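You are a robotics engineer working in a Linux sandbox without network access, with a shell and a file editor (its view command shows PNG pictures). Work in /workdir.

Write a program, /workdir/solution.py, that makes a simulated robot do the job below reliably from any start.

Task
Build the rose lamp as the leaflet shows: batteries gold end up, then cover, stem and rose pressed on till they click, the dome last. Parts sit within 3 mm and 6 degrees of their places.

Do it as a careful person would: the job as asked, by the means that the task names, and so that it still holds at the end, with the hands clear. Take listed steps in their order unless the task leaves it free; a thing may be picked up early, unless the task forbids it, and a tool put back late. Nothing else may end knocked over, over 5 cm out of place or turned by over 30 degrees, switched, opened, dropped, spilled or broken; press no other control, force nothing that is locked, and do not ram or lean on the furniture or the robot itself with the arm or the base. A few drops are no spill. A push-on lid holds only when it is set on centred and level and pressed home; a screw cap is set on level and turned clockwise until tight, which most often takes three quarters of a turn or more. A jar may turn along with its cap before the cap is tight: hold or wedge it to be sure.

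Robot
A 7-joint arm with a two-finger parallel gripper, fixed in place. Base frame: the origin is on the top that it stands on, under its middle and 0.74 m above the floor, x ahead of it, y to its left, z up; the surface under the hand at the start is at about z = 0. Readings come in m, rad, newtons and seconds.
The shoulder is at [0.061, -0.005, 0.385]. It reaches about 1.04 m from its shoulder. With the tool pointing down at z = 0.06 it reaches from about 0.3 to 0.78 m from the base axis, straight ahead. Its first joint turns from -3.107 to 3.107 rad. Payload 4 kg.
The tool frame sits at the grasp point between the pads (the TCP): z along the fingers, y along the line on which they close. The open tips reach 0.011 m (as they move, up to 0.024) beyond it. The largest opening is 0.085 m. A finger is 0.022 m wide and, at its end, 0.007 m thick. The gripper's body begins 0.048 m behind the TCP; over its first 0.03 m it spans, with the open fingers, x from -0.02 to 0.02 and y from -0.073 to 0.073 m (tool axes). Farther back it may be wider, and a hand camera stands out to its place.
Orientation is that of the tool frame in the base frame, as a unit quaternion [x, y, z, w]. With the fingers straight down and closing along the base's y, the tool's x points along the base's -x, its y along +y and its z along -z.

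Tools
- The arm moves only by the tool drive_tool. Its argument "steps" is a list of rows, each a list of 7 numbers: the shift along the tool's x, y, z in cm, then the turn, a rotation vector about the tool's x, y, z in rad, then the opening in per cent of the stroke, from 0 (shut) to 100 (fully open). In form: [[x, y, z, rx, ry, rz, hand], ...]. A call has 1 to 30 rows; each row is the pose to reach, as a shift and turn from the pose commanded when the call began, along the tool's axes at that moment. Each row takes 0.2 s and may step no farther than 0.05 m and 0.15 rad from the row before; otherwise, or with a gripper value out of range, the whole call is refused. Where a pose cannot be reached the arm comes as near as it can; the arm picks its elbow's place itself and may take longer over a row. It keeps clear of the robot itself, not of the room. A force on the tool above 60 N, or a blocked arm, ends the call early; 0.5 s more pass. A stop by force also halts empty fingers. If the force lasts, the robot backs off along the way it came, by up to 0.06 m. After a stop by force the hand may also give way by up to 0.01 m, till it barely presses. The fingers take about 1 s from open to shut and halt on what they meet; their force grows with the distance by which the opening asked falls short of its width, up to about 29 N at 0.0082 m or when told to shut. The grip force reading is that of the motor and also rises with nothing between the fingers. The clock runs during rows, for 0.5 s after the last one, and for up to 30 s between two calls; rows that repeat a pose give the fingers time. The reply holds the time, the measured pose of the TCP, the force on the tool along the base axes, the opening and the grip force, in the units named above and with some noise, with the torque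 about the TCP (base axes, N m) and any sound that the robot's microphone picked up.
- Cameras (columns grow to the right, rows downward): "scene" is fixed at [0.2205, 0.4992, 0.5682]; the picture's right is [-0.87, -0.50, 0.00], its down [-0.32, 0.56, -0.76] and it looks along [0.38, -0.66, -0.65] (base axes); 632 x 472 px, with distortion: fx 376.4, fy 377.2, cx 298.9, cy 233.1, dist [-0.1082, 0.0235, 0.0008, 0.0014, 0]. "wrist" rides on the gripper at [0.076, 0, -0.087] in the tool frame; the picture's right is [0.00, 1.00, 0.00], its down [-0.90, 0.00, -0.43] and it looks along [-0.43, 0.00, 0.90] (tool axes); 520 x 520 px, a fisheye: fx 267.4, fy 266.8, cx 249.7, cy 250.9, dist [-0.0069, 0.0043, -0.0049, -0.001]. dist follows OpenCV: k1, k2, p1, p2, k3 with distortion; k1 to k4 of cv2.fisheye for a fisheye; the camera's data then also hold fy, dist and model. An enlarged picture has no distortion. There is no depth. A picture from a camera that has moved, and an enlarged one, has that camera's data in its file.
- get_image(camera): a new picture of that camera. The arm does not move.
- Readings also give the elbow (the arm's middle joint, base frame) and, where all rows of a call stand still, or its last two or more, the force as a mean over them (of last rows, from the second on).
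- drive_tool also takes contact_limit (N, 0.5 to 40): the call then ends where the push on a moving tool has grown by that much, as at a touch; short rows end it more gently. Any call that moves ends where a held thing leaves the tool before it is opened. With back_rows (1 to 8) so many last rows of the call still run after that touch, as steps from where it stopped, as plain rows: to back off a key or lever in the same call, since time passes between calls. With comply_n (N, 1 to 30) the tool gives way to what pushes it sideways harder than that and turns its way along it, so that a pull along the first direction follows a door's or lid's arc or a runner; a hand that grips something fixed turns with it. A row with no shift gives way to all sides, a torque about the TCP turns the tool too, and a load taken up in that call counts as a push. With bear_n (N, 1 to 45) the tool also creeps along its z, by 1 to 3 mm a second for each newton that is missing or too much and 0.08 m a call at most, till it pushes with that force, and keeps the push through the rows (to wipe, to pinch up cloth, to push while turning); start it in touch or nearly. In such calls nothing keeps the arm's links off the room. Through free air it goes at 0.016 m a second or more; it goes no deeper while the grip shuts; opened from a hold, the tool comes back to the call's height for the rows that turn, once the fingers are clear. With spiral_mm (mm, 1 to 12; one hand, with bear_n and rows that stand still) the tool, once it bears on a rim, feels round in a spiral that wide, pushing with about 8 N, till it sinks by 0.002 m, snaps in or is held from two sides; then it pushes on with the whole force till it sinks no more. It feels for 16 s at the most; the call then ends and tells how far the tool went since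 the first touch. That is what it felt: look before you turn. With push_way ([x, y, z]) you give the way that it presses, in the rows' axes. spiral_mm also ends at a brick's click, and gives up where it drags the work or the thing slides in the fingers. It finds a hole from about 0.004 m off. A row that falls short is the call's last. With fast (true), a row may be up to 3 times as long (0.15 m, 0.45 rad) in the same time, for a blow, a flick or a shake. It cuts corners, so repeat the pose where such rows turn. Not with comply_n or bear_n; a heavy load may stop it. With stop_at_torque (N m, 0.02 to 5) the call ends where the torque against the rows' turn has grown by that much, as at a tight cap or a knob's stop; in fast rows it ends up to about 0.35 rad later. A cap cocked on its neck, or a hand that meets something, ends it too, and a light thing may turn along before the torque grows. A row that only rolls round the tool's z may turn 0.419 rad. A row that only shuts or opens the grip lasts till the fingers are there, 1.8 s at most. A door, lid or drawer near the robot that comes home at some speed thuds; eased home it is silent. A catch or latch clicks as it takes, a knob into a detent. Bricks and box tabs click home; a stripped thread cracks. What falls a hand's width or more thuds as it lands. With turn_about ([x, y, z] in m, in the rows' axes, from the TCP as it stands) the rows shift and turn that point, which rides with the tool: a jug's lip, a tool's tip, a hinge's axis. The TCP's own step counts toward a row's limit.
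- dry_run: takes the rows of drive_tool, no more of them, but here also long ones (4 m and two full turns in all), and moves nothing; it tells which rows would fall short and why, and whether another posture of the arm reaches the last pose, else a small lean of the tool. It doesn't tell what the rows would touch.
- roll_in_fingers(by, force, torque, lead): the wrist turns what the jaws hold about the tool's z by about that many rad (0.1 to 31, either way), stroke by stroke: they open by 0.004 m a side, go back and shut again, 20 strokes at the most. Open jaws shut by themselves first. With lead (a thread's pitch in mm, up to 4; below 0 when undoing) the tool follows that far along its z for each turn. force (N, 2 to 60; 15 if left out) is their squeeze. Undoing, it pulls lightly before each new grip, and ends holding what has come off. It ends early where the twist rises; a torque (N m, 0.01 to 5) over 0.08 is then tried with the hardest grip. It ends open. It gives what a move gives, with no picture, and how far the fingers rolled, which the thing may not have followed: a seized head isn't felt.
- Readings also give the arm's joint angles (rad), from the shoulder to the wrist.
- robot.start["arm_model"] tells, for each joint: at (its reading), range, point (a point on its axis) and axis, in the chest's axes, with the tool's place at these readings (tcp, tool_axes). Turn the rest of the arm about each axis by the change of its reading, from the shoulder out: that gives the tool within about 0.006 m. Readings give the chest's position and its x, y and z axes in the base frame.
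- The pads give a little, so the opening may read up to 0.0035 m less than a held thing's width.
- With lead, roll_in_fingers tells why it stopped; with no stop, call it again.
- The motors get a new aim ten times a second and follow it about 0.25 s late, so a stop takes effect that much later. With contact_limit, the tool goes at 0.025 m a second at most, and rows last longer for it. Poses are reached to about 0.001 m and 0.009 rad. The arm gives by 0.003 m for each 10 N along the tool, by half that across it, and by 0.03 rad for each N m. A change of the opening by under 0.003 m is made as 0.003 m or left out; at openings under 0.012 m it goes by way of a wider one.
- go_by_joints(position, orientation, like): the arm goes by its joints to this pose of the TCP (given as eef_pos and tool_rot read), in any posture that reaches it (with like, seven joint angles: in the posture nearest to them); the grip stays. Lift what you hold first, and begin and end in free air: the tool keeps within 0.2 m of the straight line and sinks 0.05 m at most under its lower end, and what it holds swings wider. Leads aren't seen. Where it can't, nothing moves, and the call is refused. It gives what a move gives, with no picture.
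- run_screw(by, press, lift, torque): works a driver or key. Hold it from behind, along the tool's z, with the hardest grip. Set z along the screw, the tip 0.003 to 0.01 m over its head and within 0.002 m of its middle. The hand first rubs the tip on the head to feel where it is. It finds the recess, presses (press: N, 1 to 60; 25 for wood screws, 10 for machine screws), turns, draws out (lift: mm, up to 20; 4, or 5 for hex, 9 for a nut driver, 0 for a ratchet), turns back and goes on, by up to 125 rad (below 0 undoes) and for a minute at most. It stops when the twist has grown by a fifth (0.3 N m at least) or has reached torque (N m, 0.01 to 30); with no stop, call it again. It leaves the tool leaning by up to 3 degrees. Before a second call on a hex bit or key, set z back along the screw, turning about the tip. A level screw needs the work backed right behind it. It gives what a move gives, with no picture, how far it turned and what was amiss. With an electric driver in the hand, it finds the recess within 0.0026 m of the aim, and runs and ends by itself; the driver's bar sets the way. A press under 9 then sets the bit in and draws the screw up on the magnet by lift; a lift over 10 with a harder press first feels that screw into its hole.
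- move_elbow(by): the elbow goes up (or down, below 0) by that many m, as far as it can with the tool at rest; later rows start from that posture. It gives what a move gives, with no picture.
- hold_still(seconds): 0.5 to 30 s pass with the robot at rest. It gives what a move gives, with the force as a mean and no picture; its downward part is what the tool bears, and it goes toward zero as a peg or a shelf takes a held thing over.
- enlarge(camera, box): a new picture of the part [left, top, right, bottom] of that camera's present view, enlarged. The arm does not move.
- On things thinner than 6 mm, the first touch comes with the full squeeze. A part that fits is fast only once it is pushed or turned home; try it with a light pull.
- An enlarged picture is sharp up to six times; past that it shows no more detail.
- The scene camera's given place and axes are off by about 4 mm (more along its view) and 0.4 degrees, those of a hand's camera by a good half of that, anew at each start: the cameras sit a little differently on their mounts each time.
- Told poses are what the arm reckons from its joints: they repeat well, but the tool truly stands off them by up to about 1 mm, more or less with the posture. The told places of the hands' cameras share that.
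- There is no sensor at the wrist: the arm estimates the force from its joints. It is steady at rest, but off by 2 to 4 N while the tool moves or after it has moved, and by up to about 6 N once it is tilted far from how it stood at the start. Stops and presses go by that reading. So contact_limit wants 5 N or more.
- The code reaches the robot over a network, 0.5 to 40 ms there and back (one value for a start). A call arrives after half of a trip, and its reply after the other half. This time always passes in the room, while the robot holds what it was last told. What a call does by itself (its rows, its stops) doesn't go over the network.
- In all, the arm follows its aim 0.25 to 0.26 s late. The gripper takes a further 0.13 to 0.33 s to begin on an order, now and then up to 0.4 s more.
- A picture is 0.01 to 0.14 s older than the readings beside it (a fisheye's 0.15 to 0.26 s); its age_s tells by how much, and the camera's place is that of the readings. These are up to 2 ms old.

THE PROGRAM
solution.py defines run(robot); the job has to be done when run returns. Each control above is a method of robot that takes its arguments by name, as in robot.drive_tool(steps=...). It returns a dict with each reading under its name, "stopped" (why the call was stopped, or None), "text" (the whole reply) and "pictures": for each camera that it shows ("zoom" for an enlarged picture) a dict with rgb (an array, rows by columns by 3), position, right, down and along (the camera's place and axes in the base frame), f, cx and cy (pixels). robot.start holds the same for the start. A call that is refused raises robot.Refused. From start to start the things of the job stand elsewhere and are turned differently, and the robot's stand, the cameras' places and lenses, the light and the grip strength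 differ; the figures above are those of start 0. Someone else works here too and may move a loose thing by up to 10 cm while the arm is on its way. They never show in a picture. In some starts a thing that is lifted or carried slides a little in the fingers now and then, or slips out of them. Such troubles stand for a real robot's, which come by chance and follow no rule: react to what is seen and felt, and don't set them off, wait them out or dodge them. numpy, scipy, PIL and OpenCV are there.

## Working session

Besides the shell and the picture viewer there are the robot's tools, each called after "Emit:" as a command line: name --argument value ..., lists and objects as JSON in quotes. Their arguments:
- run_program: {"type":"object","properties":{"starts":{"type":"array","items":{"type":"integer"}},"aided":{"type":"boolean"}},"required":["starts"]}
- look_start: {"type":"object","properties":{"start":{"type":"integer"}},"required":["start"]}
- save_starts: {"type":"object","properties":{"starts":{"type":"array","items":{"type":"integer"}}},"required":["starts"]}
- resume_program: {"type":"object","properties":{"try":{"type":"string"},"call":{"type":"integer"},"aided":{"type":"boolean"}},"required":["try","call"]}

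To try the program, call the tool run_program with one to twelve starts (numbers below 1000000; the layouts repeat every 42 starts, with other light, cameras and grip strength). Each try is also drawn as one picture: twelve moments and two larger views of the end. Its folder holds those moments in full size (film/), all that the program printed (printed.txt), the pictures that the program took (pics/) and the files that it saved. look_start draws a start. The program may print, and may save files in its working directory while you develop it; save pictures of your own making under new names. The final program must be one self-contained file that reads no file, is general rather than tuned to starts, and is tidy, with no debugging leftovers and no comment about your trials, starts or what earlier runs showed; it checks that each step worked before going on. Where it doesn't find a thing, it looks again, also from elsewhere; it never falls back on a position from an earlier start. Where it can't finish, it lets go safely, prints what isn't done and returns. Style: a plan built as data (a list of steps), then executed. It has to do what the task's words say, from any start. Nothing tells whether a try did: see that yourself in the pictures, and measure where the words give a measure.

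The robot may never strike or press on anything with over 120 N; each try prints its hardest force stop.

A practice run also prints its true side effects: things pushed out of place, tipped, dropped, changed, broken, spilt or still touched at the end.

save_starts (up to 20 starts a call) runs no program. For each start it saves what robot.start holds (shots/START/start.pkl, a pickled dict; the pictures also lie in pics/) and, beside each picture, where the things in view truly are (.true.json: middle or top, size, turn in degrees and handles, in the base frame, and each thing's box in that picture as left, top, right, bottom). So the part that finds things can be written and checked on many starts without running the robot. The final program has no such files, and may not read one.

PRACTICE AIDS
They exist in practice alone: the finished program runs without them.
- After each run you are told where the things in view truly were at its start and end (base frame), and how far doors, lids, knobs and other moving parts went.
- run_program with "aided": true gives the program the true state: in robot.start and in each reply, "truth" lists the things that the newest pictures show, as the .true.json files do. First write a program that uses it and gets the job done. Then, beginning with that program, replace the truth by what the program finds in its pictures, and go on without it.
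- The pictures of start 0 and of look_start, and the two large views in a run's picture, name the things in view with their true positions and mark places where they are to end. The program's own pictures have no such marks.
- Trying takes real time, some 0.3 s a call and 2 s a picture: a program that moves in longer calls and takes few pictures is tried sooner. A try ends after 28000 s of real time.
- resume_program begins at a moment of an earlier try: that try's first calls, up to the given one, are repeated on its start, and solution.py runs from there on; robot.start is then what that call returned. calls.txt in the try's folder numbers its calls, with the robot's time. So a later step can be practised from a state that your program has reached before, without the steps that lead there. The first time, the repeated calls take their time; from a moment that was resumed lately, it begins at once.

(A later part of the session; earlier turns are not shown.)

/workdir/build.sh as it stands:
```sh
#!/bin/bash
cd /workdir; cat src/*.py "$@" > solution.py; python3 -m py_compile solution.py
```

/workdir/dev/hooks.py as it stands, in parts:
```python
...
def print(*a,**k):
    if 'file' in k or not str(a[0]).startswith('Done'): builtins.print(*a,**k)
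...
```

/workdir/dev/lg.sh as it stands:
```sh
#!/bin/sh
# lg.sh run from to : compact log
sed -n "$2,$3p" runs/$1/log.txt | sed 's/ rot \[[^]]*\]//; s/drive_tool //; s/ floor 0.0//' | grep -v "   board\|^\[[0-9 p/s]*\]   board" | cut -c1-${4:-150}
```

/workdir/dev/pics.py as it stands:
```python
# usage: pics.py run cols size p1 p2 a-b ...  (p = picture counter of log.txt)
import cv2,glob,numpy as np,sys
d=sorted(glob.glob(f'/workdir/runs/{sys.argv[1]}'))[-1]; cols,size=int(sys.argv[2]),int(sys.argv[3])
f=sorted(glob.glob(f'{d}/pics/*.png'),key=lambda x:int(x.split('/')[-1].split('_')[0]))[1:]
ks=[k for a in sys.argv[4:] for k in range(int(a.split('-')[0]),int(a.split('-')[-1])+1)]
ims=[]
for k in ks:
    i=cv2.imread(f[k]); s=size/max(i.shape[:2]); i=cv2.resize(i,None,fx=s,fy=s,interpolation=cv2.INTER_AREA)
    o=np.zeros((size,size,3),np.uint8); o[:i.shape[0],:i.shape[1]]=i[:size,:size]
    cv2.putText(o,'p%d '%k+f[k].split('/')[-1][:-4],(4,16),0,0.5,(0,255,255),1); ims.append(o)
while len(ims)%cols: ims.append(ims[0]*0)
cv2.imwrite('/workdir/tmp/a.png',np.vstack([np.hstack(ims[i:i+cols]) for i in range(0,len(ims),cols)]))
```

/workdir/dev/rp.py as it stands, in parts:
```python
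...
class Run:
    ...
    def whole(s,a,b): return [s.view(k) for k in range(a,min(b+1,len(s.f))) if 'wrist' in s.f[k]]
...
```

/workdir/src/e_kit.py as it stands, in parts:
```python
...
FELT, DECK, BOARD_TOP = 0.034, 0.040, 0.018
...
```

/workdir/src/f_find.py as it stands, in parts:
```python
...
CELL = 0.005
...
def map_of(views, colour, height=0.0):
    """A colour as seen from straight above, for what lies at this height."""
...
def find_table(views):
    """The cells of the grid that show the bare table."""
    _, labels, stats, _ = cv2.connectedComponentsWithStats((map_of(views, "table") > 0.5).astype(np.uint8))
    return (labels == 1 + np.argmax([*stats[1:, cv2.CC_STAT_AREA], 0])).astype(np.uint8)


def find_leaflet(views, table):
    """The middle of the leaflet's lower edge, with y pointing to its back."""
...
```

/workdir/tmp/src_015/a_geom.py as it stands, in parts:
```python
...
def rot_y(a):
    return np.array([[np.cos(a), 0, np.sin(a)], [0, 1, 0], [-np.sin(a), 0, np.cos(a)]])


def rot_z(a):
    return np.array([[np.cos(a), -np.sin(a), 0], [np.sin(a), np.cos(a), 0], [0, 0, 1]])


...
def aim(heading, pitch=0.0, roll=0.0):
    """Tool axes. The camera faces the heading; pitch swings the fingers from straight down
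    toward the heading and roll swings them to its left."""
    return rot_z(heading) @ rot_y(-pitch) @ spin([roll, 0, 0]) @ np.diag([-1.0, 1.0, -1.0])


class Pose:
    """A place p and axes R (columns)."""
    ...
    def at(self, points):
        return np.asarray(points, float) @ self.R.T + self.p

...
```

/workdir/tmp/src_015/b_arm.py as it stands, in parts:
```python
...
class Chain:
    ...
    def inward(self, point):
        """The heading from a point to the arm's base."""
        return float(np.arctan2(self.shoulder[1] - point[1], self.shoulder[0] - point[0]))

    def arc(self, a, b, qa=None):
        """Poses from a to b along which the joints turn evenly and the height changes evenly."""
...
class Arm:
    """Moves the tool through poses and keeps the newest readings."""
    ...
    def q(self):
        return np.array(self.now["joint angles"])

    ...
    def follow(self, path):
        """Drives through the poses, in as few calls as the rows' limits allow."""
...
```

Emit:
run_program --starts '[4,5,6,7,9,10,11,12,13,14,15,16]' --aided true

```text
start 4: the program ran to its end; ended at 1017 s after 693 calls; force stops 0; side effects: none; picture: runs/016_start4/film.png
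truly, at the start (base frame, m): lamp base middle [0.348, -0.142, 0.02], turned -5.0 degrees; battery middle [0.593, -0.013, 0.025], turned 165.0 degrees; battery middle [0.644, -0.039, 0.025], turned -40.0 degrees; battery middle [0.707, -0.136, 0.025], turned -10.0 degrees; leaf pick middle [0.605, -0.3, 0.042], turned -180.0 degrees; leaf pick middle [0.545, -0.3, 0.042], turned 180.0 degrees; lamp dome middle [0.182, -0.286, 0.072], turned -164.0 degrees; battery cover middle [0.5, -0.37, 0.037], turned 180.0 degrees; light stem middle [0.675, -0.237, 0.006], turned 94.0 degrees; lamp rose middle [0.589, -0.375, 0.038], turned 135.0 degrees; lamp parts board middle [0.545, -0.27, 0.009], turned -180.0 degrees; rose lamp leaflet middle [0.45, -0.533, 0.133], turned -179.0 degrees
truly, at the end (base frame, m): lamp base middle [0.348, -0.142, 0.02], turned -5.0 degrees; leaf pick middle [0.386, -0.146, 0.058], turned -5.0 degrees; leaf pick middle [0.309, -0.139, 0.058], turned 176.0 degrees; lamp dome middle [0.348, -0.141, 0.099], turned -124.0 degrees; battery cover middle [0.348, -0.142, 0.053], turned -134.0 degrees; light stem middle [0.348, -0.142, 0.082], turned 33.0 degrees; lamp rose middle [0.348, -0.142, 0.113], turned -108.0 degrees; lamp parts board middle [0.545, -0.27, 0.009], turned 180.0 degrees; rose lamp leaflet middle [0.45, -0.533, 0.133], turned -179.0 degrees

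start 5: the program ran to its end; ended at 1031 s after 716 calls; force stops 0; side effects: none; picture: runs/016_start5/film.png
truly, at the start (base frame, m): lamp base middle [0.342, -0.125, 0.02], turned 48.0 degrees; battery middle [0.776, -0.102, 0.025], turned -161.0 degrees; battery middle [0.704, -0.084, 0.025], turned 58.0 degrees; battery middle [0.628, -0.117, 0.025], turned -89.0 degrees; leaf pick middle [0.705, -0.3, 0.042], turned 180.0 degrees; leaf pick middle [0.645, -0.3, 0.042], turned 180.0 degrees; lamp dome middle [0.31, -0.339, 0.072], turned 177.0 degrees; battery cover middle [0.6, -0.37, 0.037], turned 180.0 degrees; light stem middle [0.6, -0.23, 0.029], turned 180.0 degrees; lamp rose middle [0.778, -0.323, 0.02], turned 17.0 degrees; rose lamp leaflet middle [0.535, -0.532, 0.133], turned 179.0 degrees
truly, at the end (base frame, m): lamp base middle [0.342, -0.125, 0.02], turned 48.0 degrees; leaf pick middle [0.368, -0.096, 0.058], turned 48.0 degrees; leaf pick middle [0.317, -0.153, 0.058], turned 48.0 degrees; lamp dome middle [0.342, -0.124, 0.099], turned -144.0 degrees; battery cover middle [0.342, -0.125, 0.053], turned -69.0 degrees; light stem middle [0.342, -0.125, 0.082], turned -127.0 degrees; lamp rose middle [0.342, -0.125, 0.113], turned -138.0 degrees; lamp parts board middle [0.644, -0.27, 0.009], turned 180.0 degrees
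push leaf 2 into its slot: the part slipped out of the fingers

start 6: the program ran to its end; ended at 942 s after 658 calls; force stops 0; side effects: none; picture: runs/016_start6/film.png
truly, at the start (base frame, m): lamp base middle [0.383, 0.169, 0.02], turned -13.0 degrees; battery middle [0.505, 0.424, 0.025], turned 17.0 degrees; battery middle [0.653, 0.447, 0.025], turned 87.0 degrees; battery middle [0.812, 0.329, 0.025], turned -24.0 degrees; leaf pick middle [0.705, 0.276, 0.042], turned -135.0 degrees; leaf pick middle [0.662, 0.234, 0.042], turned -135.0 degrees; lamp dome middle [0.43, -0.076, 0.072], turned 127.0 degrees; battery cover middle [0.68, 0.152, 0.037], turned -135.0 degrees; light stem middle [0.581, 0.251, 0.029], turned -135.0 degrees; lamp rose middle [0.672, 0.329, 0.038], turned -148.0 degrees; rose lamp leaflet middle [0.773, 0.016, 0.133], turned -136.0 degrees; lamp parts board middle [0.641, 0.255, 0.009], turned -135.0 degrees
truly, at the end (base frame, m): lamp base middle [0.383, 0.169, 0.02], turned -13.0 degrees; leaf pick middle [0.42, 0.16, 0.058], turned 167.0 degrees; leaf pick middle [0.346, 0.178, 0.058], turned 167.0 degrees; lamp dome middle [0.383, 0.17, 0.099], turned 165.0 degrees; battery cover middle [0.383, 0.169, 0.053], turned 144.0 degrees; light stem middle [0.383, 0.169, 0.082], turned -106.0 degrees; lamp rose middle [0.383, 0.169, 0.113], turned -4.0 degrees; lamp parts board middle [0.641, 0.255, 0.009], turned -135.0 degrees; rose lamp leaflet middle [0.773, 0.016, 0.133], turned -136.0 degrees

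start 7: the program ran to its end; ended at 1015 s after 702 calls; force stops 0; side effects: none; picture: runs/016_start7/film.png
truly, at the start (base frame, m): lamp base middle [0.216, 0.285, 0.02], turned 172.0 degrees; battery middle [0.166, 0.644, 0.025], turned 55.0 degrees; battery middle [0.231, 0.671, 0.025], turned 102.0 degrees; battery middle [0.313, 0.703, 0.025], turned 10.0 degrees; leaf pick middle [0.35, 0.605, 0.042], turned -90.0 degrees; leaf pick middle [0.35, 0.545, 0.042], turned -90.0 degrees; lamp dome middle [0.374, 0.214, 0.072], turned 90.0 degrees; battery cover middle [0.42, 0.5, 0.037], turned -90.0 degrees; light stem middle [0.421, 0.672, 0.006], turned 166.0 degrees; lamp rose middle [0.303, 0.497, 0.038], turned 4.0 degrees; lamp parts board middle [0.32, 0.545, 0.009], turned -90.0 degrees; rose lamp leaflet middle [0.578, 0.472, 0.133], turned -90.0 degrees
truly, at the end (base frame, m): lamp base middle [0.216, 0.286, 0.02], turned 172.0 degrees; leaf pick middle [0.254, 0.28, 0.058], turned 172.0 degrees; leaf pick middle [0.178, 0.291, 0.058], turned -8.0 degrees; lamp dome middle [0.216, 0.287, 0.099], turned 104.0 degrees; battery cover middle [0.216, 0.286, 0.053], turned -7.0 degrees; light stem middle [0.217, 0.286, 0.082], turned 21.0 degrees; lamp rose middle [0.217, 0.286, 0.113], turned 31.0 degrees; lamp parts board middle [0.32, 0.545, 0.009], turned -90.0 degrees; rose lamp leaflet middle [0.578, 0.472, 0.133], turned -90.0 degrees

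start 9: the program ran to its end; ended at 1089 s after 723 calls; force stops 0; side effects: none; picture: runs/016_start9/film.png
truly, at the start (base frame, m): lamp base middle [0.485, 0.123, 0.02], turned 41.0 degrees; battery middle [0.557, 0.462, 0.025], turned 34.0 degrees; battery middle [0.631, 0.46, 0.025], turned 106.0 degrees; battery middle [0.518, 0.355, 0.025], turned -102.0 degrees; leaf pick middle [0.711, 0.286, 0.042], turned -135.0 degrees; leaf pick middle [0.668, 0.244, 0.042], turned -135.0 degrees; lamp dome middle [0.377, -0.034, 0.072], turned -155.0 degrees; battery cover middle [0.686, 0.163, 0.037], turned -135.0 degrees; light stem middle [0.723, 0.396, 0.006], turned 96.0 degrees; lamp rose middle [0.771, 0.325, 0.02], turned -47.0 degrees; lamp parts board middle [0.647, 0.265, 0.009], turned -135.0 degrees; rose lamp leaflet middle [0.763, 0.007, 0.133], turned -135.0 degrees
truly, at the end (base frame, m): lamp base middle [0.485, 0.123, 0.02], turned 41.0 degrees; leaf pick middle [0.514, 0.149, 0.058], turned 42.0 degrees; leaf pick middle [0.456, 0.098, 0.058], turned 41.0 degrees; lamp dome middle [0.485, 0.123, 0.099], turned -127.0 degrees; battery cover middle [0.485, 0.123, 0.053], turned 140.0 degrees; light stem middle [0.485, 0.124, 0.082], turned 102.0 degrees; lamp rose middle [0.485, 0.124, 0.113], turned 124.0 degrees; lamp parts board middle [0.647, 0.265, 0.009], turned -135.0 degrees; rose lamp leaflet middle [0.763, 0.007, 0.133], turned -135.0 degrees

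start 10: the program ran to its end; ended at 1101 s after 721 calls; force stops 0; side effects: none; picture: runs/016_start10/film.png
truly, at the start (base frame, m): lamp base middle [0.378, -0.044, 0.02], turned -19.0 degrees; battery middle [0.785, -0.035, 0.025], turned 120.0 degrees; battery middle [0.686, 0.046, 0.025], turned 3.0 degrees; battery middle [0.595, -0.06, 0.029], turned -180.0 degrees; leaf pick middle [0.705, -0.2, 0.042], turned -180.0 degrees; leaf pick middle [0.645, -0.2, 0.042], turned -180.0 degrees; lamp dome middle [0.311, -0.212, 0.072], turned -167.0 degrees; battery cover middle [0.6, -0.27, 0.037], turned -180.0 degrees; light stem middle [0.777, -0.255, 0.006], turned -153.0 degrees; lamp rose middle [0.801, -0.111, 0.02], turned 173.0 degrees; rose lamp leaflet middle [0.558, -0.427, 0.133], turned 180.0 degrees
truly, at the end (base frame, m): lamp base middle [0.377, -0.043, 0.02], turned -20.0 degrees; leaf pick middle [0.341, -0.03, 0.058], turned 160.0 degrees; leaf pick middle [0.413, -0.057, 0.058], turned 160.0 degrees; lamp dome middle [0.378, -0.043, 0.099], turned -143.0 degrees; battery cover middle [0.377, -0.043, 0.053], turned -93.0 degrees; light stem middle [0.377, -0.043, 0.082], turned 62.0 degrees; lamp rose middle [0.377, -0.044, 0.113], turned 19.0 degrees; lamp parts board middle [0.645, -0.17, 0.009], turned 180.0 degrees; rose lamp leaflet middle [0.558, -0.427, 0.133], turned 180.0 degrees
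press the cover on: the cover has slid in the fingers

start 11: the program ran to its end; ended at 567 s after 341 calls; force stops 0; side effects: none; picture: runs/016_start11/film.png
truly, at the start (base frame, m): lamp base middle [0.277, 0.111, 0.02], turned 92.0 degrees; battery middle [0.443, 0.493, 0.025], turned -120.0 degrees; battery middle [0.58, 0.362, 0.025], turned 137.0 degrees; battery middle [0.428, 0.272, 0.029], turned -135.0 degrees; leaf pick middle [0.605, 0.251, 0.042], turned -135.0 degrees; leaf pick middle [0.562, 0.208, 0.042], turned -135.0 degrees; lamp dome middle [0.315, -0.113, 0.072], turned -24.0 degrees; battery cover middle [0.58, 0.127, 0.037], turned -135.0 degrees; light stem middle [0.481, 0.226, 0.029], turned -135.0 degrees; lamp rose middle [0.659, 0.204, 0.038], turned -140.0 degrees; rose lamp leaflet middle [0.657, -0.028, 0.133], turned -135.0 degrees
truly, at the end (base frame, m): lamp base middle [0.277, 0.111, 0.02], turned 92.0 degrees; battery middle [0.286, 0.095, 0.031], turned 93.0 degrees; battery middle [0.58, 0.362, 0.025], turned 137.0 degrees; battery middle [0.259, 0.111, 0.031], turned -144.0 degrees; leaf pick middle [0.605, 0.251, 0.042], turned -135.0 degrees; lamp dome middle [0.315, -0.113, 0.072], turned -24.0 degrees; battery cover middle [0.58, 0.127, 0.037], turned -135.0 degrees; light stem middle [0.481, 0.226, 0.029], turned -135.0 degrees; lamp rose middle [0.659, 0.204, 0.038], turned -140.0 degrees; lamp parts board middle [0.541, 0.23, 0.009], turned -135.0 degrees; rose lamp leaflet middle [0.657, -0.028, 0.133], turned -135.0 degrees
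Stopped: the rose is not to be found. Not done: stand battery 2 in its well, gold end up; stand battery 3 in its well, gold end up; press the cover on; press the stem on; push leaf 1 into its slot; push leaf 2 into its slot; press the rose on; set the dome over it all.

start 12: the program ran to its end; ended at 1118 s after 739 calls; force stops 0; side effects: none; picture: runs/016_start12/film.png
truly, at the start (base frame, m): lamp base middle [0.44, 0.153, 0.02], turned -51.0 degrees; battery middle [0.698, 0.409, 0.025], turned 100.0 degrees; battery middle [0.493, 0.427, 0.025], turned -116.0 degrees; battery middle [0.534, 0.307, 0.029], turned -135.0 degrees; leaf pick middle [0.711, 0.286, 0.042], turned -135.0 degrees; leaf pick middle [0.668, 0.244, 0.042], turned -135.0 degrees; lamp dome middle [0.424, -0.095, 0.072], turned 170.0 degrees; battery cover middle [0.686, 0.162, 0.037], turned -135.0 degrees; light stem middle [0.791, 0.31, 0.006], turned -46.0 degrees; lamp rose middle [0.677, 0.348, 0.038], turned -131.0 degrees
truly, at the end (base frame, m): lamp base middle [0.44, 0.154, 0.02], turned -52.0 degrees; leaf pick middle [0.464, 0.124, 0.058], turned 128.0 degrees; leaf pick middle [0.416, 0.184, 0.058], turned 128.0 degrees; lamp dome middle [0.439, 0.154, 0.099], turned -134.0 degrees; battery cover middle [0.44, 0.154, 0.053], turned -29.0 degrees; light stem middle [0.44, 0.154, 0.082], turned -52.0 degrees; lamp rose middle [0.44, 0.154, 0.113], turned -1.0 degrees; lamp parts board middle [0.647, 0.265, 0.009], turned -135.0 degrees; rose lamp leaflet middle [0.763, 0.007, 0.133], turned -135.0 degrees

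start 13: the program ran to its end; ended at 1080 s after 718 calls; force stops 0; side effects: none; picture: runs/016_start13/film.png
truly, at the start (base frame, m): lamp base middle [0.338, 0.059, 0.02], turned -156.0 degrees; battery middle [0.669, 0.299, 0.025], turned -135.0 degrees; battery middle [0.459, 0.419, 0.025], turned 14.0 degrees; battery middle [0.499, 0.201, 0.029], turned -135.0 degrees; leaf pick middle [0.675, 0.18, 0.042], turned -135.0 degrees; leaf pick middle [0.633, 0.138, 0.042], turned -135.0 degrees; lamp dome middle [0.356, -0.173, 0.072], turned 156.0 degrees; battery cover middle [0.651, 0.056, 0.037], turned -135.0 degrees; light stem middle [0.628, 0.356, 0.006], turned 62.0 degrees; lamp rose middle [0.702, 0.237, 0.02], turned 144.0 degrees
truly, at the end (base frame, m): lamp base middle [0.338, 0.059, 0.02], turned -156.0 degrees; leaf pick middle [0.303, 0.044, 0.058], turned 24.0 degrees; leaf pick middle [0.373, 0.075, 0.058], turned -156.0 degrees; lamp dome middle [0.339, 0.059, 0.099], turned -164.0 degrees; battery cover middle [0.338, 0.059, 0.053], turned 156.0 degrees; light stem middle [0.338, 0.059, 0.082], turned -13.0 degrees; lamp rose middle [0.338, 0.059, 0.113], turned -80.0 degrees; lamp parts board middle [0.612, 0.159, 0.009], turned -135.0 degrees; rose lamp leaflet middle [0.716, -0.112, 0.133], turned -136.0 degrees

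start 14: the program ran to its end; ended at 933 s after 672 calls; force stops 0; side effects: none; picture: runs/016_start14/film.png
truly, at the start (base frame, m): lamp base middle [0.4, 0.112, 0.02], turned -115.0 degrees; battery middle [0.626, 0.383, 0.025], turned 151.0 degrees; battery middle [0.455, 0.403, 0.025], turned 61.0 degrees; battery middle [0.465, 0.303, 0.025], turned 118.0 degrees; leaf pick middle [0.675, 0.251, 0.042], turned -135.0 degrees; leaf pick middle [0.633, 0.209, 0.042], turned -135.0 degrees; lamp dome middle [0.411, -0.105, 0.072], turned -55.0 degrees; battery cover middle [0.651, 0.127, 0.037], turned -135.0 degrees; light stem middle [0.552, 0.226, 0.029], turned -135.0 degrees; lamp rose middle [0.692, 0.369, 0.02], turned -114.0 degrees; lamp parts board middle [0.612, 0.23, 0.009], turned -135.0 degrees; rose lamp leaflet middle [0.728, -0.028, 0.133], turned -135.0 degrees
truly, at the end (base frame, m): lamp base middle [0.4, 0.112, 0.02], turned -115.0 degrees; leaf pick middle [0.416, 0.147, 0.058], turned 65.0 degrees; leaf pick middle [0.383, 0.078, 0.058], turned -115.0 degrees; lamp dome middle [0.4, 0.113, 0.099], turned -20.0 degrees; battery cover middle [0.4, 0.112, 0.053], turned -75.0 degrees; light stem middle [0.4, 0.113, 0.082], turned -135.0 degrees; lamp rose middle [0.4, 0.113, 0.113], turned 98.0 degrees; lamp parts board middle [0.612, 0.23, 0.009], turned -135.0 degrees; rose lamp leaflet middle [0.728, -0.028, 0.133], turned -135.0 degrees

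start 15: the program ran to its end; ended at 1124 s after 742 calls; force stops 0; side effects: none; picture: runs/016_start15/film.png
truly, at the start (base frame, m): lamp base middle [0.409, 0.171, 0.02], turned -146.0 degrees; battery middle [0.468, 0.548, 0.025], turned 163.0 degrees; battery middle [0.478, 0.459, 0.025], turned -164.0 degrees; battery middle [0.705, 0.42, 0.025], turned -168.0 degrees; leaf pick middle [0.675, 0.322, 0.042], turned -135.0 degrees; leaf pick middle [0.633, 0.279, 0.042], turned -135.0 degrees; lamp dome middle [0.399, -0.03, 0.072], turned 131.0 degrees; battery cover middle [0.651, 0.198, 0.037], turned -135.0 degrees; light stem middle [0.732, 0.363, 0.006], turned -75.0 degrees; lamp rose middle [0.518, 0.392, 0.038], turned -47.0 degrees
truly, at the end (base frame, m): lamp base middle [0.41, 0.171, 0.02], turned -146.0 degrees; leaf pick middle [0.378, 0.15, 0.058], turned 34.0 degrees; leaf pick middle [0.442, 0.192, 0.058], turned 34.0 degrees; lamp dome middle [0.41, 0.171, 0.099], turned 170.0 degrees; battery cover middle [0.41, 0.171, 0.053], turned -56.0 degrees; light stem middle [0.41, 0.171, 0.082], turned -72.0 degrees; lamp rose middle [0.41, 0.171, 0.113], turned -125.0 degrees; lamp parts board middle [0.612, 0.3, 0.009], turned -135.0 degrees; rose lamp leaflet middle [0.742, 0.059, 0.133], turned -135.0 degrees

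start 16: the program ran to its end; ended at 1052 s after 733 calls; force stops 0; side effects: none; picture: runs/016_start16/film.png
truly, at the start (base frame, m): lamp base middle [0.424, 0.159, 0.02], turned -44.0 degrees; battery middle [0.542, 0.515, 0.025], turned 81.0 degrees; battery middle [0.593, 0.502, 0.025], turned 129.0 degrees; battery middle [0.667, 0.428, 0.025], turned -18.0 degrees; leaf pick middle [0.64, 0.357, 0.042], turned -135.0 degrees; leaf pick middle [0.598, 0.315, 0.042], turned -135.0 degrees; lamp dome middle [0.319, 0.033, 0.072], turned 40.0 degrees; battery cover middle [0.615, 0.233, 0.037], turned -135.0 degrees; light stem middle [0.516, 0.332, 0.029], turned -135.0 degrees; lamp rose middle [0.722, 0.39, 0.02], turned 0.0 degrees
truly, at the end (base frame, m): lamp base middle [0.424, 0.159, 0.02], turned -44.0 degrees; leaf pick middle [0.452, 0.132, 0.058], turned 137.0 degrees; leaf pick middle [0.396, 0.185, 0.058], turned 137.0 degrees; lamp dome middle [0.425, 0.159, 0.099], turned 61.0 degrees; battery cover middle [0.424, 0.159, 0.053], turned 158.0 degrees; lamp rose middle [0.424, 0.159, 0.113], turned 164.0 degrees; rose lamp leaflet middle [0.705, 0.093, 0.133], turned -134.0 degrees; lamp parts board middle [0.576, 0.336, 0.009], turned -135.0 degrees
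press the rose on: the arm was stopped: stopped in row 20: the arm was blocked (upper arm on something outside); the commanded pose is now the measured one
press the rose on: the arm was stopped: stopped in row 3: the arm was blocked (upper arm on something outside); the commanded pose is now the measured one
press the rose on: the arm was stopped: stopped in row 3: the arm was blocked (upper arm on something outside); the commanded pose is now the measured one
set the dome over it all: the part slipped out of the fingers
set the dome over it all: the arm was stopped: stopped in row 23: the arm was blocked (upper arm on something outside); the commanded pose is now the measured one
```

```bash
cd /workdir && grep -n "STEP press the rose" runs/016_start16/log.txt; dev/lg.sh 016_start16 $(grep -n "STEP press the rose" runs/016_start16/log.txt | cut -d: -f1) 400 190; echo; dev/lg.sh 016_start11 1 22 220
```

```text
104:[513 p124 747/768s] STEP press the rose on
[513 p124 747/768s] STEP press the rose on
[527 p128 769/812s]   measure rose True share 0.25 err[-0.8 -0.   0. ] tilt 0/0 yaw -0/0.0 
[527 p128 769/814s]   pick rose w43 c0.2 lean 20 roll -0 ease 0.56 op 59 to [423.8 158.6  93. ]
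[538 p129 790/825s]   picked: last look share 0.23 moved [0.1 0.4 0. ] op 42.8 g 40.1
[538 p129 790/825s]   insert c0.1 lean 20 roll -0 ease 0.88 op 59
[541 p130 796/836s]    hold share 0.47 best 0.47 moved [ 0.2 -0.1 -1.7] err[ 0.1 -0.1  1.8] tilt 0/1 yaw 155/164.0
[544 p132 797/841s]    base share 0.78 moved [-0.5  0.6  0. ] err[-0.7  0.3  0. ] tilt 0/0 yaw -44/-44.0
[547 p133 801/847s]    hold share 0.48 best 0.48 moved [0.2 0.1 1.2] err[0.3 0.7 1.6] tilt 0/1 yaw 155/164.0
[550 p135 802/852s]    base share 0.81 moved [ 0.  -0.2  0. ] err[-0.7  0.1  0. ] tilt 0/0 yaw -44/-44.0
[555 p135 810/858s]       {'contact_limit': 9} p [427.3 161.4 139.3] F [-0.1, 0.1, 1.9] op 41.6  touch 
[556 p135 812/861s]       {'bear_n': 14} p [427.6 161.5 134.2] F [-1.5, 0.0, 12.2] op 41.6  snap
[556 p135 812/861s]   inserted True left [1.3 0.6 0.5] F [-1.5, 0.0, 12.2]
[562 p136 822/868s]       {} p [425.1 164.8 195.3] F [0.0, 2.0, -1.3] op 16.0  the arm was blocked (upper arm on something outside) 
[562 p136 822/868s] TROUBLE the arm was stopped: stopped in row 20: the arm was blocked (upper arm on something outside); the commanded pose is now the measured one
[565 p136 827/870s]       {} p [431.9 158.4 215. ] F [0.8, 1.6, 0.2] op 16.0  the arm was blocked (upper arm on something outside) 
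[565 p136 827/870s] TROUBLE the arm was stopped: stopped in row 3: the arm was blocked (upper arm on something outside); the commanded pose is now the measured one
[568 p136 832/873s]       {} p [431.8 158.2 218.2] F [0.2, 1.2, -0.9] op 16.0  the arm was blocked (upper arm on something outside) 
[568 p136 832/873s] TROUBLE the arm was stopped: stopped in row 3: the arm was blocked (upper arm on something outside); the commanded pose is now the measured one
[582 p139 847/887s]   seated 0.2 1.7 1.7 shares 0.32 0.32 err[0.  0.5 1.7] tilt 2/1 yaw -44/164.0
[582 p139 847/887s] STEP set the dome over it all
[600 p143 869/910s]   measure dome True share 0.54 err[ 0.5 -0.5 -0.5] tilt 0/0 yaw -0/40.0 
[608 p145 881/922s]   measure dome True share 0.49 err[ 0.3 -0.2 -0.5] tilt 0/0 yaw 0/40.0 
[608 p145 881/922s]   pick dome w20 c0.2 lean 10 roll 0 ease 0.26 op 36 to [424.1 159.3  27. ]
[619 p146 899/934s]       {} p [321.9  32.7 191.5] F [0.6, 1.2, -2.8] op 0.0  the held thing left the tool 
[619 p146 899/934s] TROUBLE the part slipped out of the fingers
[641 p152 924/961s]   found 6 [] missing ['dome']
[648 p154 937/971s]       {} p [390.8  24.2 198.3] F [-0.6, 0.2, -0.3] op 16.0  the arm was blocked (upper arm on something outside) 
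[648 p154 937/971s] TROUBLE the arm was stopped: stopped in row 23: the arm was blocked (upper arm on something outside); the commanded pose is now the measured one
[676 p160 975/999s]   measure dome True share 0.47 err[-0.3  0.3 -0.5] tilt 0/0 yaw -0/39.0 
[684 p162 986/1009s]   measure dome True share 0.50 err[-0.2  0.2 -0.5] tilt 0/0 yaw 0/39.0 
[684 p162 986/1010s]   pick dome w20 c0.1 lean 10 roll -0 ease 0.30 op 36 to [424.1 159.3  27. ]
[695 p163 1004/1021s]   picked: last look share 0.53 moved [-0.2  0.2  0. ] op 19.6 g 42.6
[695 p163 1004/1021s]   insert c0.1 lean 10 roll -0 ease 0.72 op 36
[698 p164 1008/1028s]    hold share 0.57 best 0.57 moved [-0.4 -0.6 -0.8] err[-1.   0.   0.6] tilt 0/1 yaw 22/62.0
[701 p166 1010/1032s]    base share 0.56 moved [0.3 0.4 0. ] err[0.4 0.7 0. ] tilt 0/0 yaw -44/-44.0
[704 p167 1014/1037s]    hold share 0.56 best 0.57 moved [ 0.6 -0.1 -0. ] err[-1.   0.6  0.3] tilt 0/0 yaw 22/61.0
[707 p169 1015/1041s]    base share 0.52 moved [-0.  -0.2  0. ] err[0.4 0.5 0. ] tilt 0/0 yaw -44/-44.0
[712 p170 1029/1052s]    hold share 0.41 best 0.41 moved [-1.1 -0.2  1.3] err[-1.3  0.3 -0.6] tilt 0/0 yaw 22/61.0
[715 p172 1030/1056s]    base share 0.39 moved [-1.   0.2  0. ] err[-0.6  0.7  0. ] tilt 0/0 yaw -44/-44.0
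[720 p172 1037/1060s]   inserted False left [-0.2  0.4 -0.5] F [1.0, 1.2, 0.6]
[732 p175 1051/1075s]   seated 0.9 -0.2 0.6 shares 0.53 0.53 err[-0.9  0.3 -0.7] tilt 1/0 yaw -44/61.0
[733 p175 1052/1075s] end

[10 p3 16/23s] fixtures [542.1 229.9   0. ] 44.97319289295676 [-436.1 -292.1   -0. ]
[45 p10 70/123s]   measure base True share 0.83 err[0.5 0.1 0. ] tilt 0/0 yaw 92/92.0 [-2.1 -0.5  4.1 -1.1  4.2 -1. ]
[45 p10 70/123s]   found 6 ['base[277 111  20]', 'cover[581 126  36]', 'leaf[563 207  42]', 'leaf[606 250  42]', 'battery[443 495  25]', 'battery[583 362  25]', 'battery[429 271  43]', 'stem[481 225  29]'] missing ['dome
[56 p13 92/138s]   measure dome True share 0.50 err[ 0.5 -0.6 -0.5] tilt 0/0 yaw -0/-24.0 
[56 p13 92/138s]   found 1 ['dome[ 315 -114   72]'] missing ['rose']
[74 p17 114/156s]   found 10 [] missing ['rose']
[75 p18 114/157s]   found 1 [] missing ['rose']
[93 p23 144/183s]   found 15 [] missing ['rose']
[93 p23 144/183s] STEP stand battery 1 in its well, gold end up
[111 p28 191/270s]   measure battery True share 0.60 err[0.3 0.4 0.3] tilt 0/0 yaw 0/-120.0 
[121 p30 213/289s]   measure dome True share 0.51 err[ 0.5 -0.3 -0.5] tilt 0/0 yaw -0/-24.0 
[134 p33 233/303s]   found 6 [] missing ['rose']
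[135 p34 233/305s]   found 1 [] missing ['rose']
[149 p38 254/323s]   found 10 [] missing ['rose']
[150 p39 254/325s]   found 1 [] missing ['rose']
[168 p44 282/347s]   found 15 [] missing ['rose']
[176 p46 297/361s]   measure stem True18 share 0.76 err[0.7 0.2 0. ] tilt 0/0 yaw -0/-135.0 
[192 p50 319/381s]   measure battery True18 share 0.45 err[ 0.6 -0.2  0.3] tilt 0/0 yaw 0/-135.0 
[192 p50 319/381s]   pick battery w14 c0.1 lean 20 roll 0 ease 0.91 op 30 to [260.  110.5   6. ]
[203 p51 337/390s]   picked: last look share 0.56 moved [-0.3  0.2 -0. ] op 14.0 g 35.8
```

View /workdir/runs/016_start16/film.png

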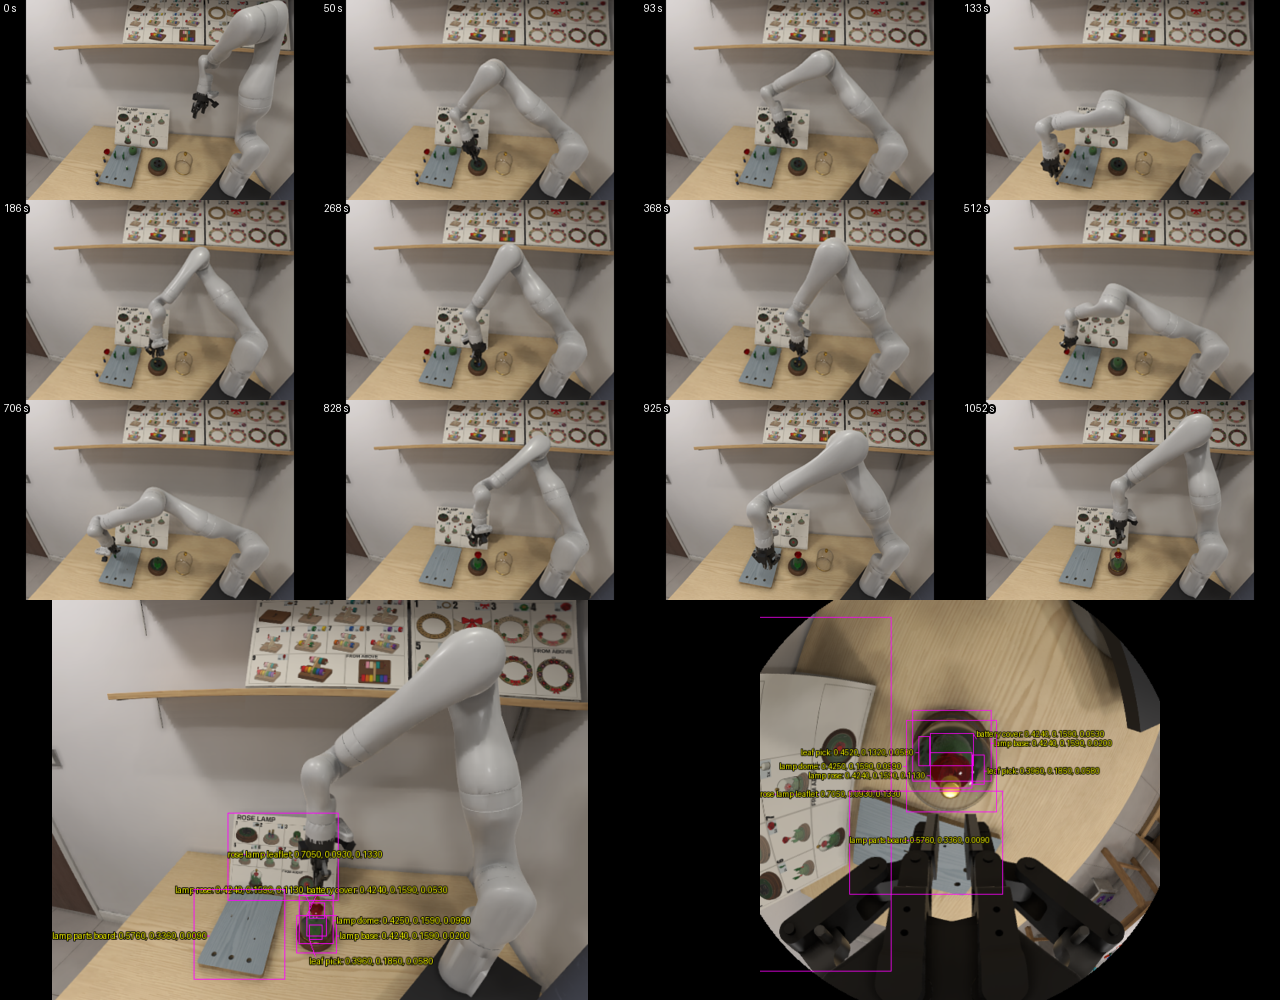

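```bash
cd /workdir && sed -n 555,568p runs/016_start16/calls.txt | cut -c1-330; ls runs/016_start16; cat dev/shelf.py; grep -h "fixtures" runs/016*/log.txt; grep -c move_elbow runs/016*/calls.txt
```

```text
555 809.5 s drive_tool
556 812.0 s drive_tool
557 814.0 s drive_tool
558 815.5 s drive_tool
559 817.0 s drive_tool
560 817.7 s drive_tool
561 817.7 s enlarge
562 822.4 s drive_tool
563 823.9 s hold_still
564 825.4 s drive_tool
565 826.6 s drive_tool
566 828.1 s hold_still
567 829.5 s drive_tool
568 831.5 s drive_tool
calls.txt
film
film.png
fits.pkl
log.txt
pics
printed.txt
side.pkl
solution.py
from load import *
g=src(); globals().update(g)
def truth(s):
    out={}
    for f in glob.glob(f'/workdir/shots/{s}/pics/*.true.json'):
        j=json.load(open(f)); j=j if isinstance(j,list) else j.get('things',j)
        for t in j: out.setdefault(t['name'],t)
    return out
A=[];B=[]
for s,px in ((3,(134,17)),(4,(76,68)),(10,(234,16))):
    d=pickle.load(open(f'/workdir/shots/{s}/start.pkl','rb')); v=View(d['pictures']['scene']); t=truth(s)
    L=t.get('rose lamp leaflet') or t['lamp parts board']; print(s,L['name'],L['centre'],L['yaw'])
    F=Pose([*L['centre'][:2],0],rot_z(rad(L['yaw']))).inv()
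    o=F.at(v.pose.p); r=F.R@v.rays(np.array([px],float))[0]; print(o,r)
    for y in (-0.1,-0.05,0,0.1): print('   ',o+r*(y-o[1])/r[1])
for s,pxs in ((2,[(447,295),(535,0)]),(4,[(506,368),(585,20)]),(6,[(470,305),(590,10)])):
    d=pickle.load(open(f'/workdir/shots/{s}/start.pkl','rb')); v=View(d['pictures']['scene'])
    print(s,v.ground(np.array(pxs[:1],float),0.03),v.pose.p)
[11 p3 17/22s] fixtures [ 649.6 -172.5    0. ] 0.30744830475379825 [ -85.4 -157.1   -0. ]
[10 p3 16/23s] fixtures [542.1 229.9   0. ] 44.97319289295676 [-436.1 -292.1   -0. ]
[11 p3 17/19s] fixtures [646.3 266.4  -0. ] 44.82442726932303 [-100.4 -170.1    0. ]
[11 p3 14/21s] fixtures [609.7 160.4  -0. ] 44.94274938255847 [-120.1 -170.3    0. ]
[10 p3 12/16s] fixtures [605.8 228.   -0. ] 44.322793684569454 [ -96.1 -168.9    0. ]
[12 p3 15/17s] fixtures [611.6 305.9   0. ] 44.7768476173046 [ -71.9 -169.5   -0. ]
[11 p3 18/19s] fixtures [575.9 336.6  -0. ] 44.92357689035281 [ -79.3 -170.3    0. ]
[11 p3 16/24s] fixtures [ 547.2 -270.8    0. ] -0.03876508562437552 [ -92.1 -169.3   -0. ]
[12 p3 18/19s] fixtures [ 646.6 -267.7   -0. ] 0.016571318773988535 [-106.6 -167.2    0. ]
[10 p3 13/22s] fixtures [638.8 253.2  -0. ] 44.770601488629914 [ -71.5 -166.1    0. ]
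[11 p3 12/21s] fixtures [317.7 544.6  -0. ] 89.81766040718864 [ -79.  -162.6    0. ]
[10 p3 12/25s] fixtures [647.5 265.9   0. ] 45.05941904652675 [ -91. -172.   -0.]
runs/016_start10/calls.txt:51
runs/016_start11/calls.txt:31
runs/016_start12/calls.txt:50
runs/016_start13/calls.txt:43
runs/016_start14/calls.txt:49
runs/016_start15/calls.txt:51
runs/016_start16/calls.txt:51
runs/016_start4/calls.txt:47
runs/016_start5/calls.txt:49
runs/016_start6/calls.txt:43
runs/016_start7/calls.txt:51
runs/016_start9/calls.txt:54
```

```bash
cd /workdir && python3 dev/pics.py 016_start11 3 400 1-6
```

```text
(no output)
```

View /workdir/tmp/a.png

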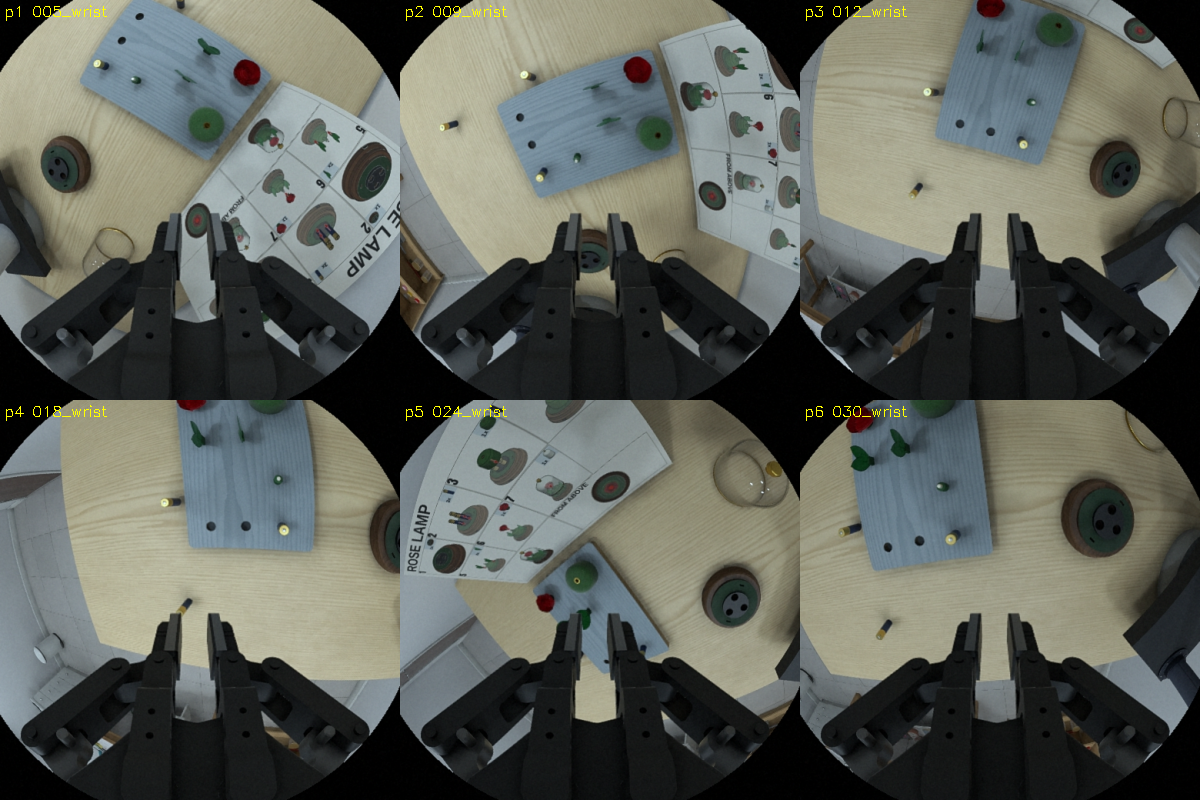

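```bash
cd /workdir && cat > dev/e7.py <<'EOF'

def run(robot):
    np.set_printoptions(precision=2,suppress=True,linewidth=170)
    arm=Arm(robot); ch=arm.chain; arm.asked=0.016
    def go(goal,n=30,tag=''):
        path=ch.arc(arm.pose,goal,arm.q)+[goal]; out=[]
        for k in range(0,len(path),n):
            arm.follow(path[k:k+n]); out.append(arm.q[2])
        print(tag,len(path),'q3',np.array(out),'q',arm.q,'el',np.array(arm.now['elbow']))
    def up():
        arm.now=robot.move_elbow(by=0.3); print('   up q',arm.q,'el',np.array(arm.now['elbow']),'t',arm.now['t'])
    P=np.array([0.45,0.25,0.27]); h=ch.inward(P)
    go(Pose(P,aim(h)),tag='start'); up()
    for t in (2.4,-2.4,0):
        go(Pose(P,aim(h+t)),4,'turn %.1f'%t); up()
    for t in (2.4,-2.4,0):
        go(Pose(P,rot_z(h)@rot_y(0.4)@aim(t)),4,'lean turn %.1f'%t); up()
    for t in (2.4,-2.4,0):
        go(Pose(P,rot_z(h)@rot_y(-0.4)@aim(t)),4,'lean- turn %.1f'%t); up()
    for r in (0.5,-0.5,0):
        go(Pose(P,aim(h,0,r)),2,'roll %.1f'%r); up()
    for Q in ([0.62,0.45,0.27],[0.33,0.05,0.27],[0.2,0.5,0.27]):
        Q=np.array(Q); go(Pose(Q,aim(ch.inward(Q))),4,'move'); up()
    for k in range(4): arm.follow([arm.pose]*10); print(arm.q)
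EOF
./build.sh dev/e7.py
cat > dev/t_lft.py <<'EOF'
from rp import *
import sys
R=Run(sys.argv[1]); vs=R.whole(1,3); t=find_table(vs); P,s=find_leaflet(vs,t); print(R.tint,s,P.p,np.degrees(P.yaw))
im=np.dstack([map_of(vs,'paper'),t*0.6,map_of(vs,'board',BOARD_TOP)])
im=(im*255).astype(np.uint8); im=np.ascontiguousarray(im)
for a in ([-.21,0,0],[.21,0,0],[0,0.04,0]):
    p=P.at(a); cv2.circle(im,(int((p[0]+0.2)/CELL),int((p[1]+1)/CELL)),2,(0,255,255),-1)
cv2.imwrite('/workdir/tmp/a.png',cv2.resize(im[::-1],None,fx=2,fy=2))
EOF
cd dev && python3 t_lft.py 016_start11
```

```text
(np.float32(-0.07327023), np.float32(0.03952767)) 0.62877566 [ 0.44  -0.285  0.   ] -90.00000000000001
```

Emit:
run_program --starts '[6]' --aided true

```text
start 6: the program crashed; ended at 113 s after 87 calls; force stops 0; side effects: none; picture: runs/017_start6/film.png
truly, at the start (base frame, m): lamp base middle [0.383, 0.169, 0.02], turned -13.0 degrees; battery middle [0.505, 0.424, 0.025], turned 17.0 degrees; battery middle [0.653, 0.447, 0.025], turned 87.0 degrees; battery middle [0.812, 0.329, 0.025], turned -24.0 degrees; leaf pick middle [0.705, 0.276, 0.042], turned -135.0 degrees; leaf pick middle [0.662, 0.234, 0.042], turned -135.0 degrees; lamp dome middle [0.43, -0.076, 0.072], turned 127.0 degrees; battery cover middle [0.68, 0.152, 0.037], turned -135.0 degrees; light stem middle [0.581, 0.251, 0.029], turned -135.0 degrees; lamp rose middle [0.672, 0.329, 0.038], turned -148.0 degrees; rose lamp leaflet middle [0.773, 0.016, 0.133], turned -136.0 degrees; lamp parts board middle [0.641, 0.255, 0.009], turned -135.0 degrees
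truly, at the end (base frame, m): lamp base middle [0.383, 0.169, 0.02], turned -13.0 degrees; battery middle [0.505, 0.424, 0.025], turned 17.0 degrees; battery middle [0.653, 0.447, 0.025], turned 87.0 degrees; battery middle [0.812, 0.329, 0.025], turned -24.0 degrees; leaf pick middle [0.705, 0.276, 0.042], turned -135.0 degrees; leaf pick middle [0.662, 0.234, 0.042], turned -135.0 degrees; lamp dome middle [0.43, -0.076, 0.072], turned 127.0 degrees; battery cover middle [0.68, 0.152, 0.037], turned -135.0 degrees; light stem middle [0.581, 0.251, 0.029], turned -135.0 degrees; lamp rose middle [0.672, 0.329, 0.038], turned -148.0 degrees; lamp parts board middle [0.641, 0.255, 0.009], turned -135.0 degrees; rose lamp leaflet middle [0.773, 0.016, 0.133], turned -136.0 degrees
  up q [ 0.5   0.5  -0.1   1.67  0.05  0.97 -0.04] el [0.24 0.09 0.75] t 36.5
lean turn 2.4 20 q3 [-0.23 -0.36 -0.5  -0.59 -0.66] q [ 0.05  0.39 -0.66  2.06  0.65  0.43  1.79] el [0.22 0.   0.77]
   up q [ 0.2   0.35 -0.46  2.07  0.45  0.39  1.98] el [0.2  0.02 0.78] t 44.5
lean turn -2.4 39 q3 [-0.33 -0.2  -0.08  0.05  0.18  0.35  0.49  0.61  0.74  0.79] q [ 1.18  0.38  0.79  2.1  -0.74  0.46 -1.68] el [0.13 0.14 0.77]
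   up q [ 1.09  0.35  0.68  2.1  -0.64  0.43 -1.77] el [0.13 0.13 0.78] t 58.9
lean turn 0.0 20 q3 [0.58 0.44 0.31 0.15 0.04] q [ 0.6   0.31  0.04  2.08 -0.05  0.35  0.05] el [0.17 0.07 0.79]
   up q [ 0.6   0.31  0.04  2.08 -0.05  0.35  0.05] el [0.17 0.07 0.79] t 66.5
lean- turn 2.4 21 q3 [-0.1  -0.23 -0.35 -0.46 -0.57 -0.57] q [ 0.3   0.86 -0.57  1.19  0.34  1.59  2.13] el [0.36 0.09 0.66]
   up q [ 0.46  0.8  -0.21  1.2   0.13  1.56  2.29] el [0.33 0.13 0.68] t 75.4
lean- turn -2.4 38 q3 [-0.09  0.04  0.19  0.31  0.47  0.59  0.75  0.86  1.02  1.04] q [ 1.03  0.96  1.04  1.23 -0.61  1.72 -1.89] el [0.24 0.29 0.62]
   up q [ 0.74  0.8   0.34  1.21 -0.19  1.57 -2.24] el [0.29 0.2  0.68] t 90.8
lean- turn 0.0 20 q3 [ 0.21  0.08 -0.05 -0.21 -0.3 ] q [ 0.42  0.81 -0.3   1.2   0.18  1.56 -0.15] el [0.34 0.12 0.68]
   up q [ 0.51  0.79 -0.12  1.21  0.07  1.55 -0.06] el [0.32 0.14 0.68] t 98.7
roll 0.5 7 q3 [-0.06  0.    0.05  0.05] q [ 0.91  0.59  0.05  1.63  0.5   1.12 -0.56] el [0.21 0.18 0.73]
   up q [ 0.91  0.59  0.05  1.63  0.5   1.12 -0.56] el [0.21 0.18 0.73] t 103.1
roll -0.5 10 q3 [-0.03 -0.1  -0.18 -0.27 -0.32] q [ 0.05  0.63 -0.32  1.62 -0.35  1.07  0.43] el [0.3  0.01 0.73]
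   up q [ 0.25  0.6  -0.01  1.63 -0.53  1.14  0.58] el [0.29 0.05 0.73] t 109.2
roll 0.0 6 q3 [0.07 0.14 0.18] q [ 0.69  0.5   0.18  1.67 -0.1   0.98  0.09] el [0.22 0.13 0.75]
   up q [ 0.69  0.5   0.18  1.67 -0.1   0.98  0.09] el [0.22 0.13 0.75] t 112.9
Traceback (most recent call last):
  File "solution.py", line 1763, in run
    Q=np.array(Q); go(Pose(Q,aim(ch.inward(Q))),4,'move'); up()
                   ~~^^^^^^^^^^^^^^^^^^^^^^^^^^^^^^^^^^^^
  File "solution.py", line 1746, in go
    path=ch.arc(arm.pose,goal,arm.q)+[goal]; out=[]
         ~~~~~~~~~~~~~~~~~~~~~~~~~~~^~~~~~~
TypeError: unsupported operand type(s) for +: 'NoneType' and 'list'
```

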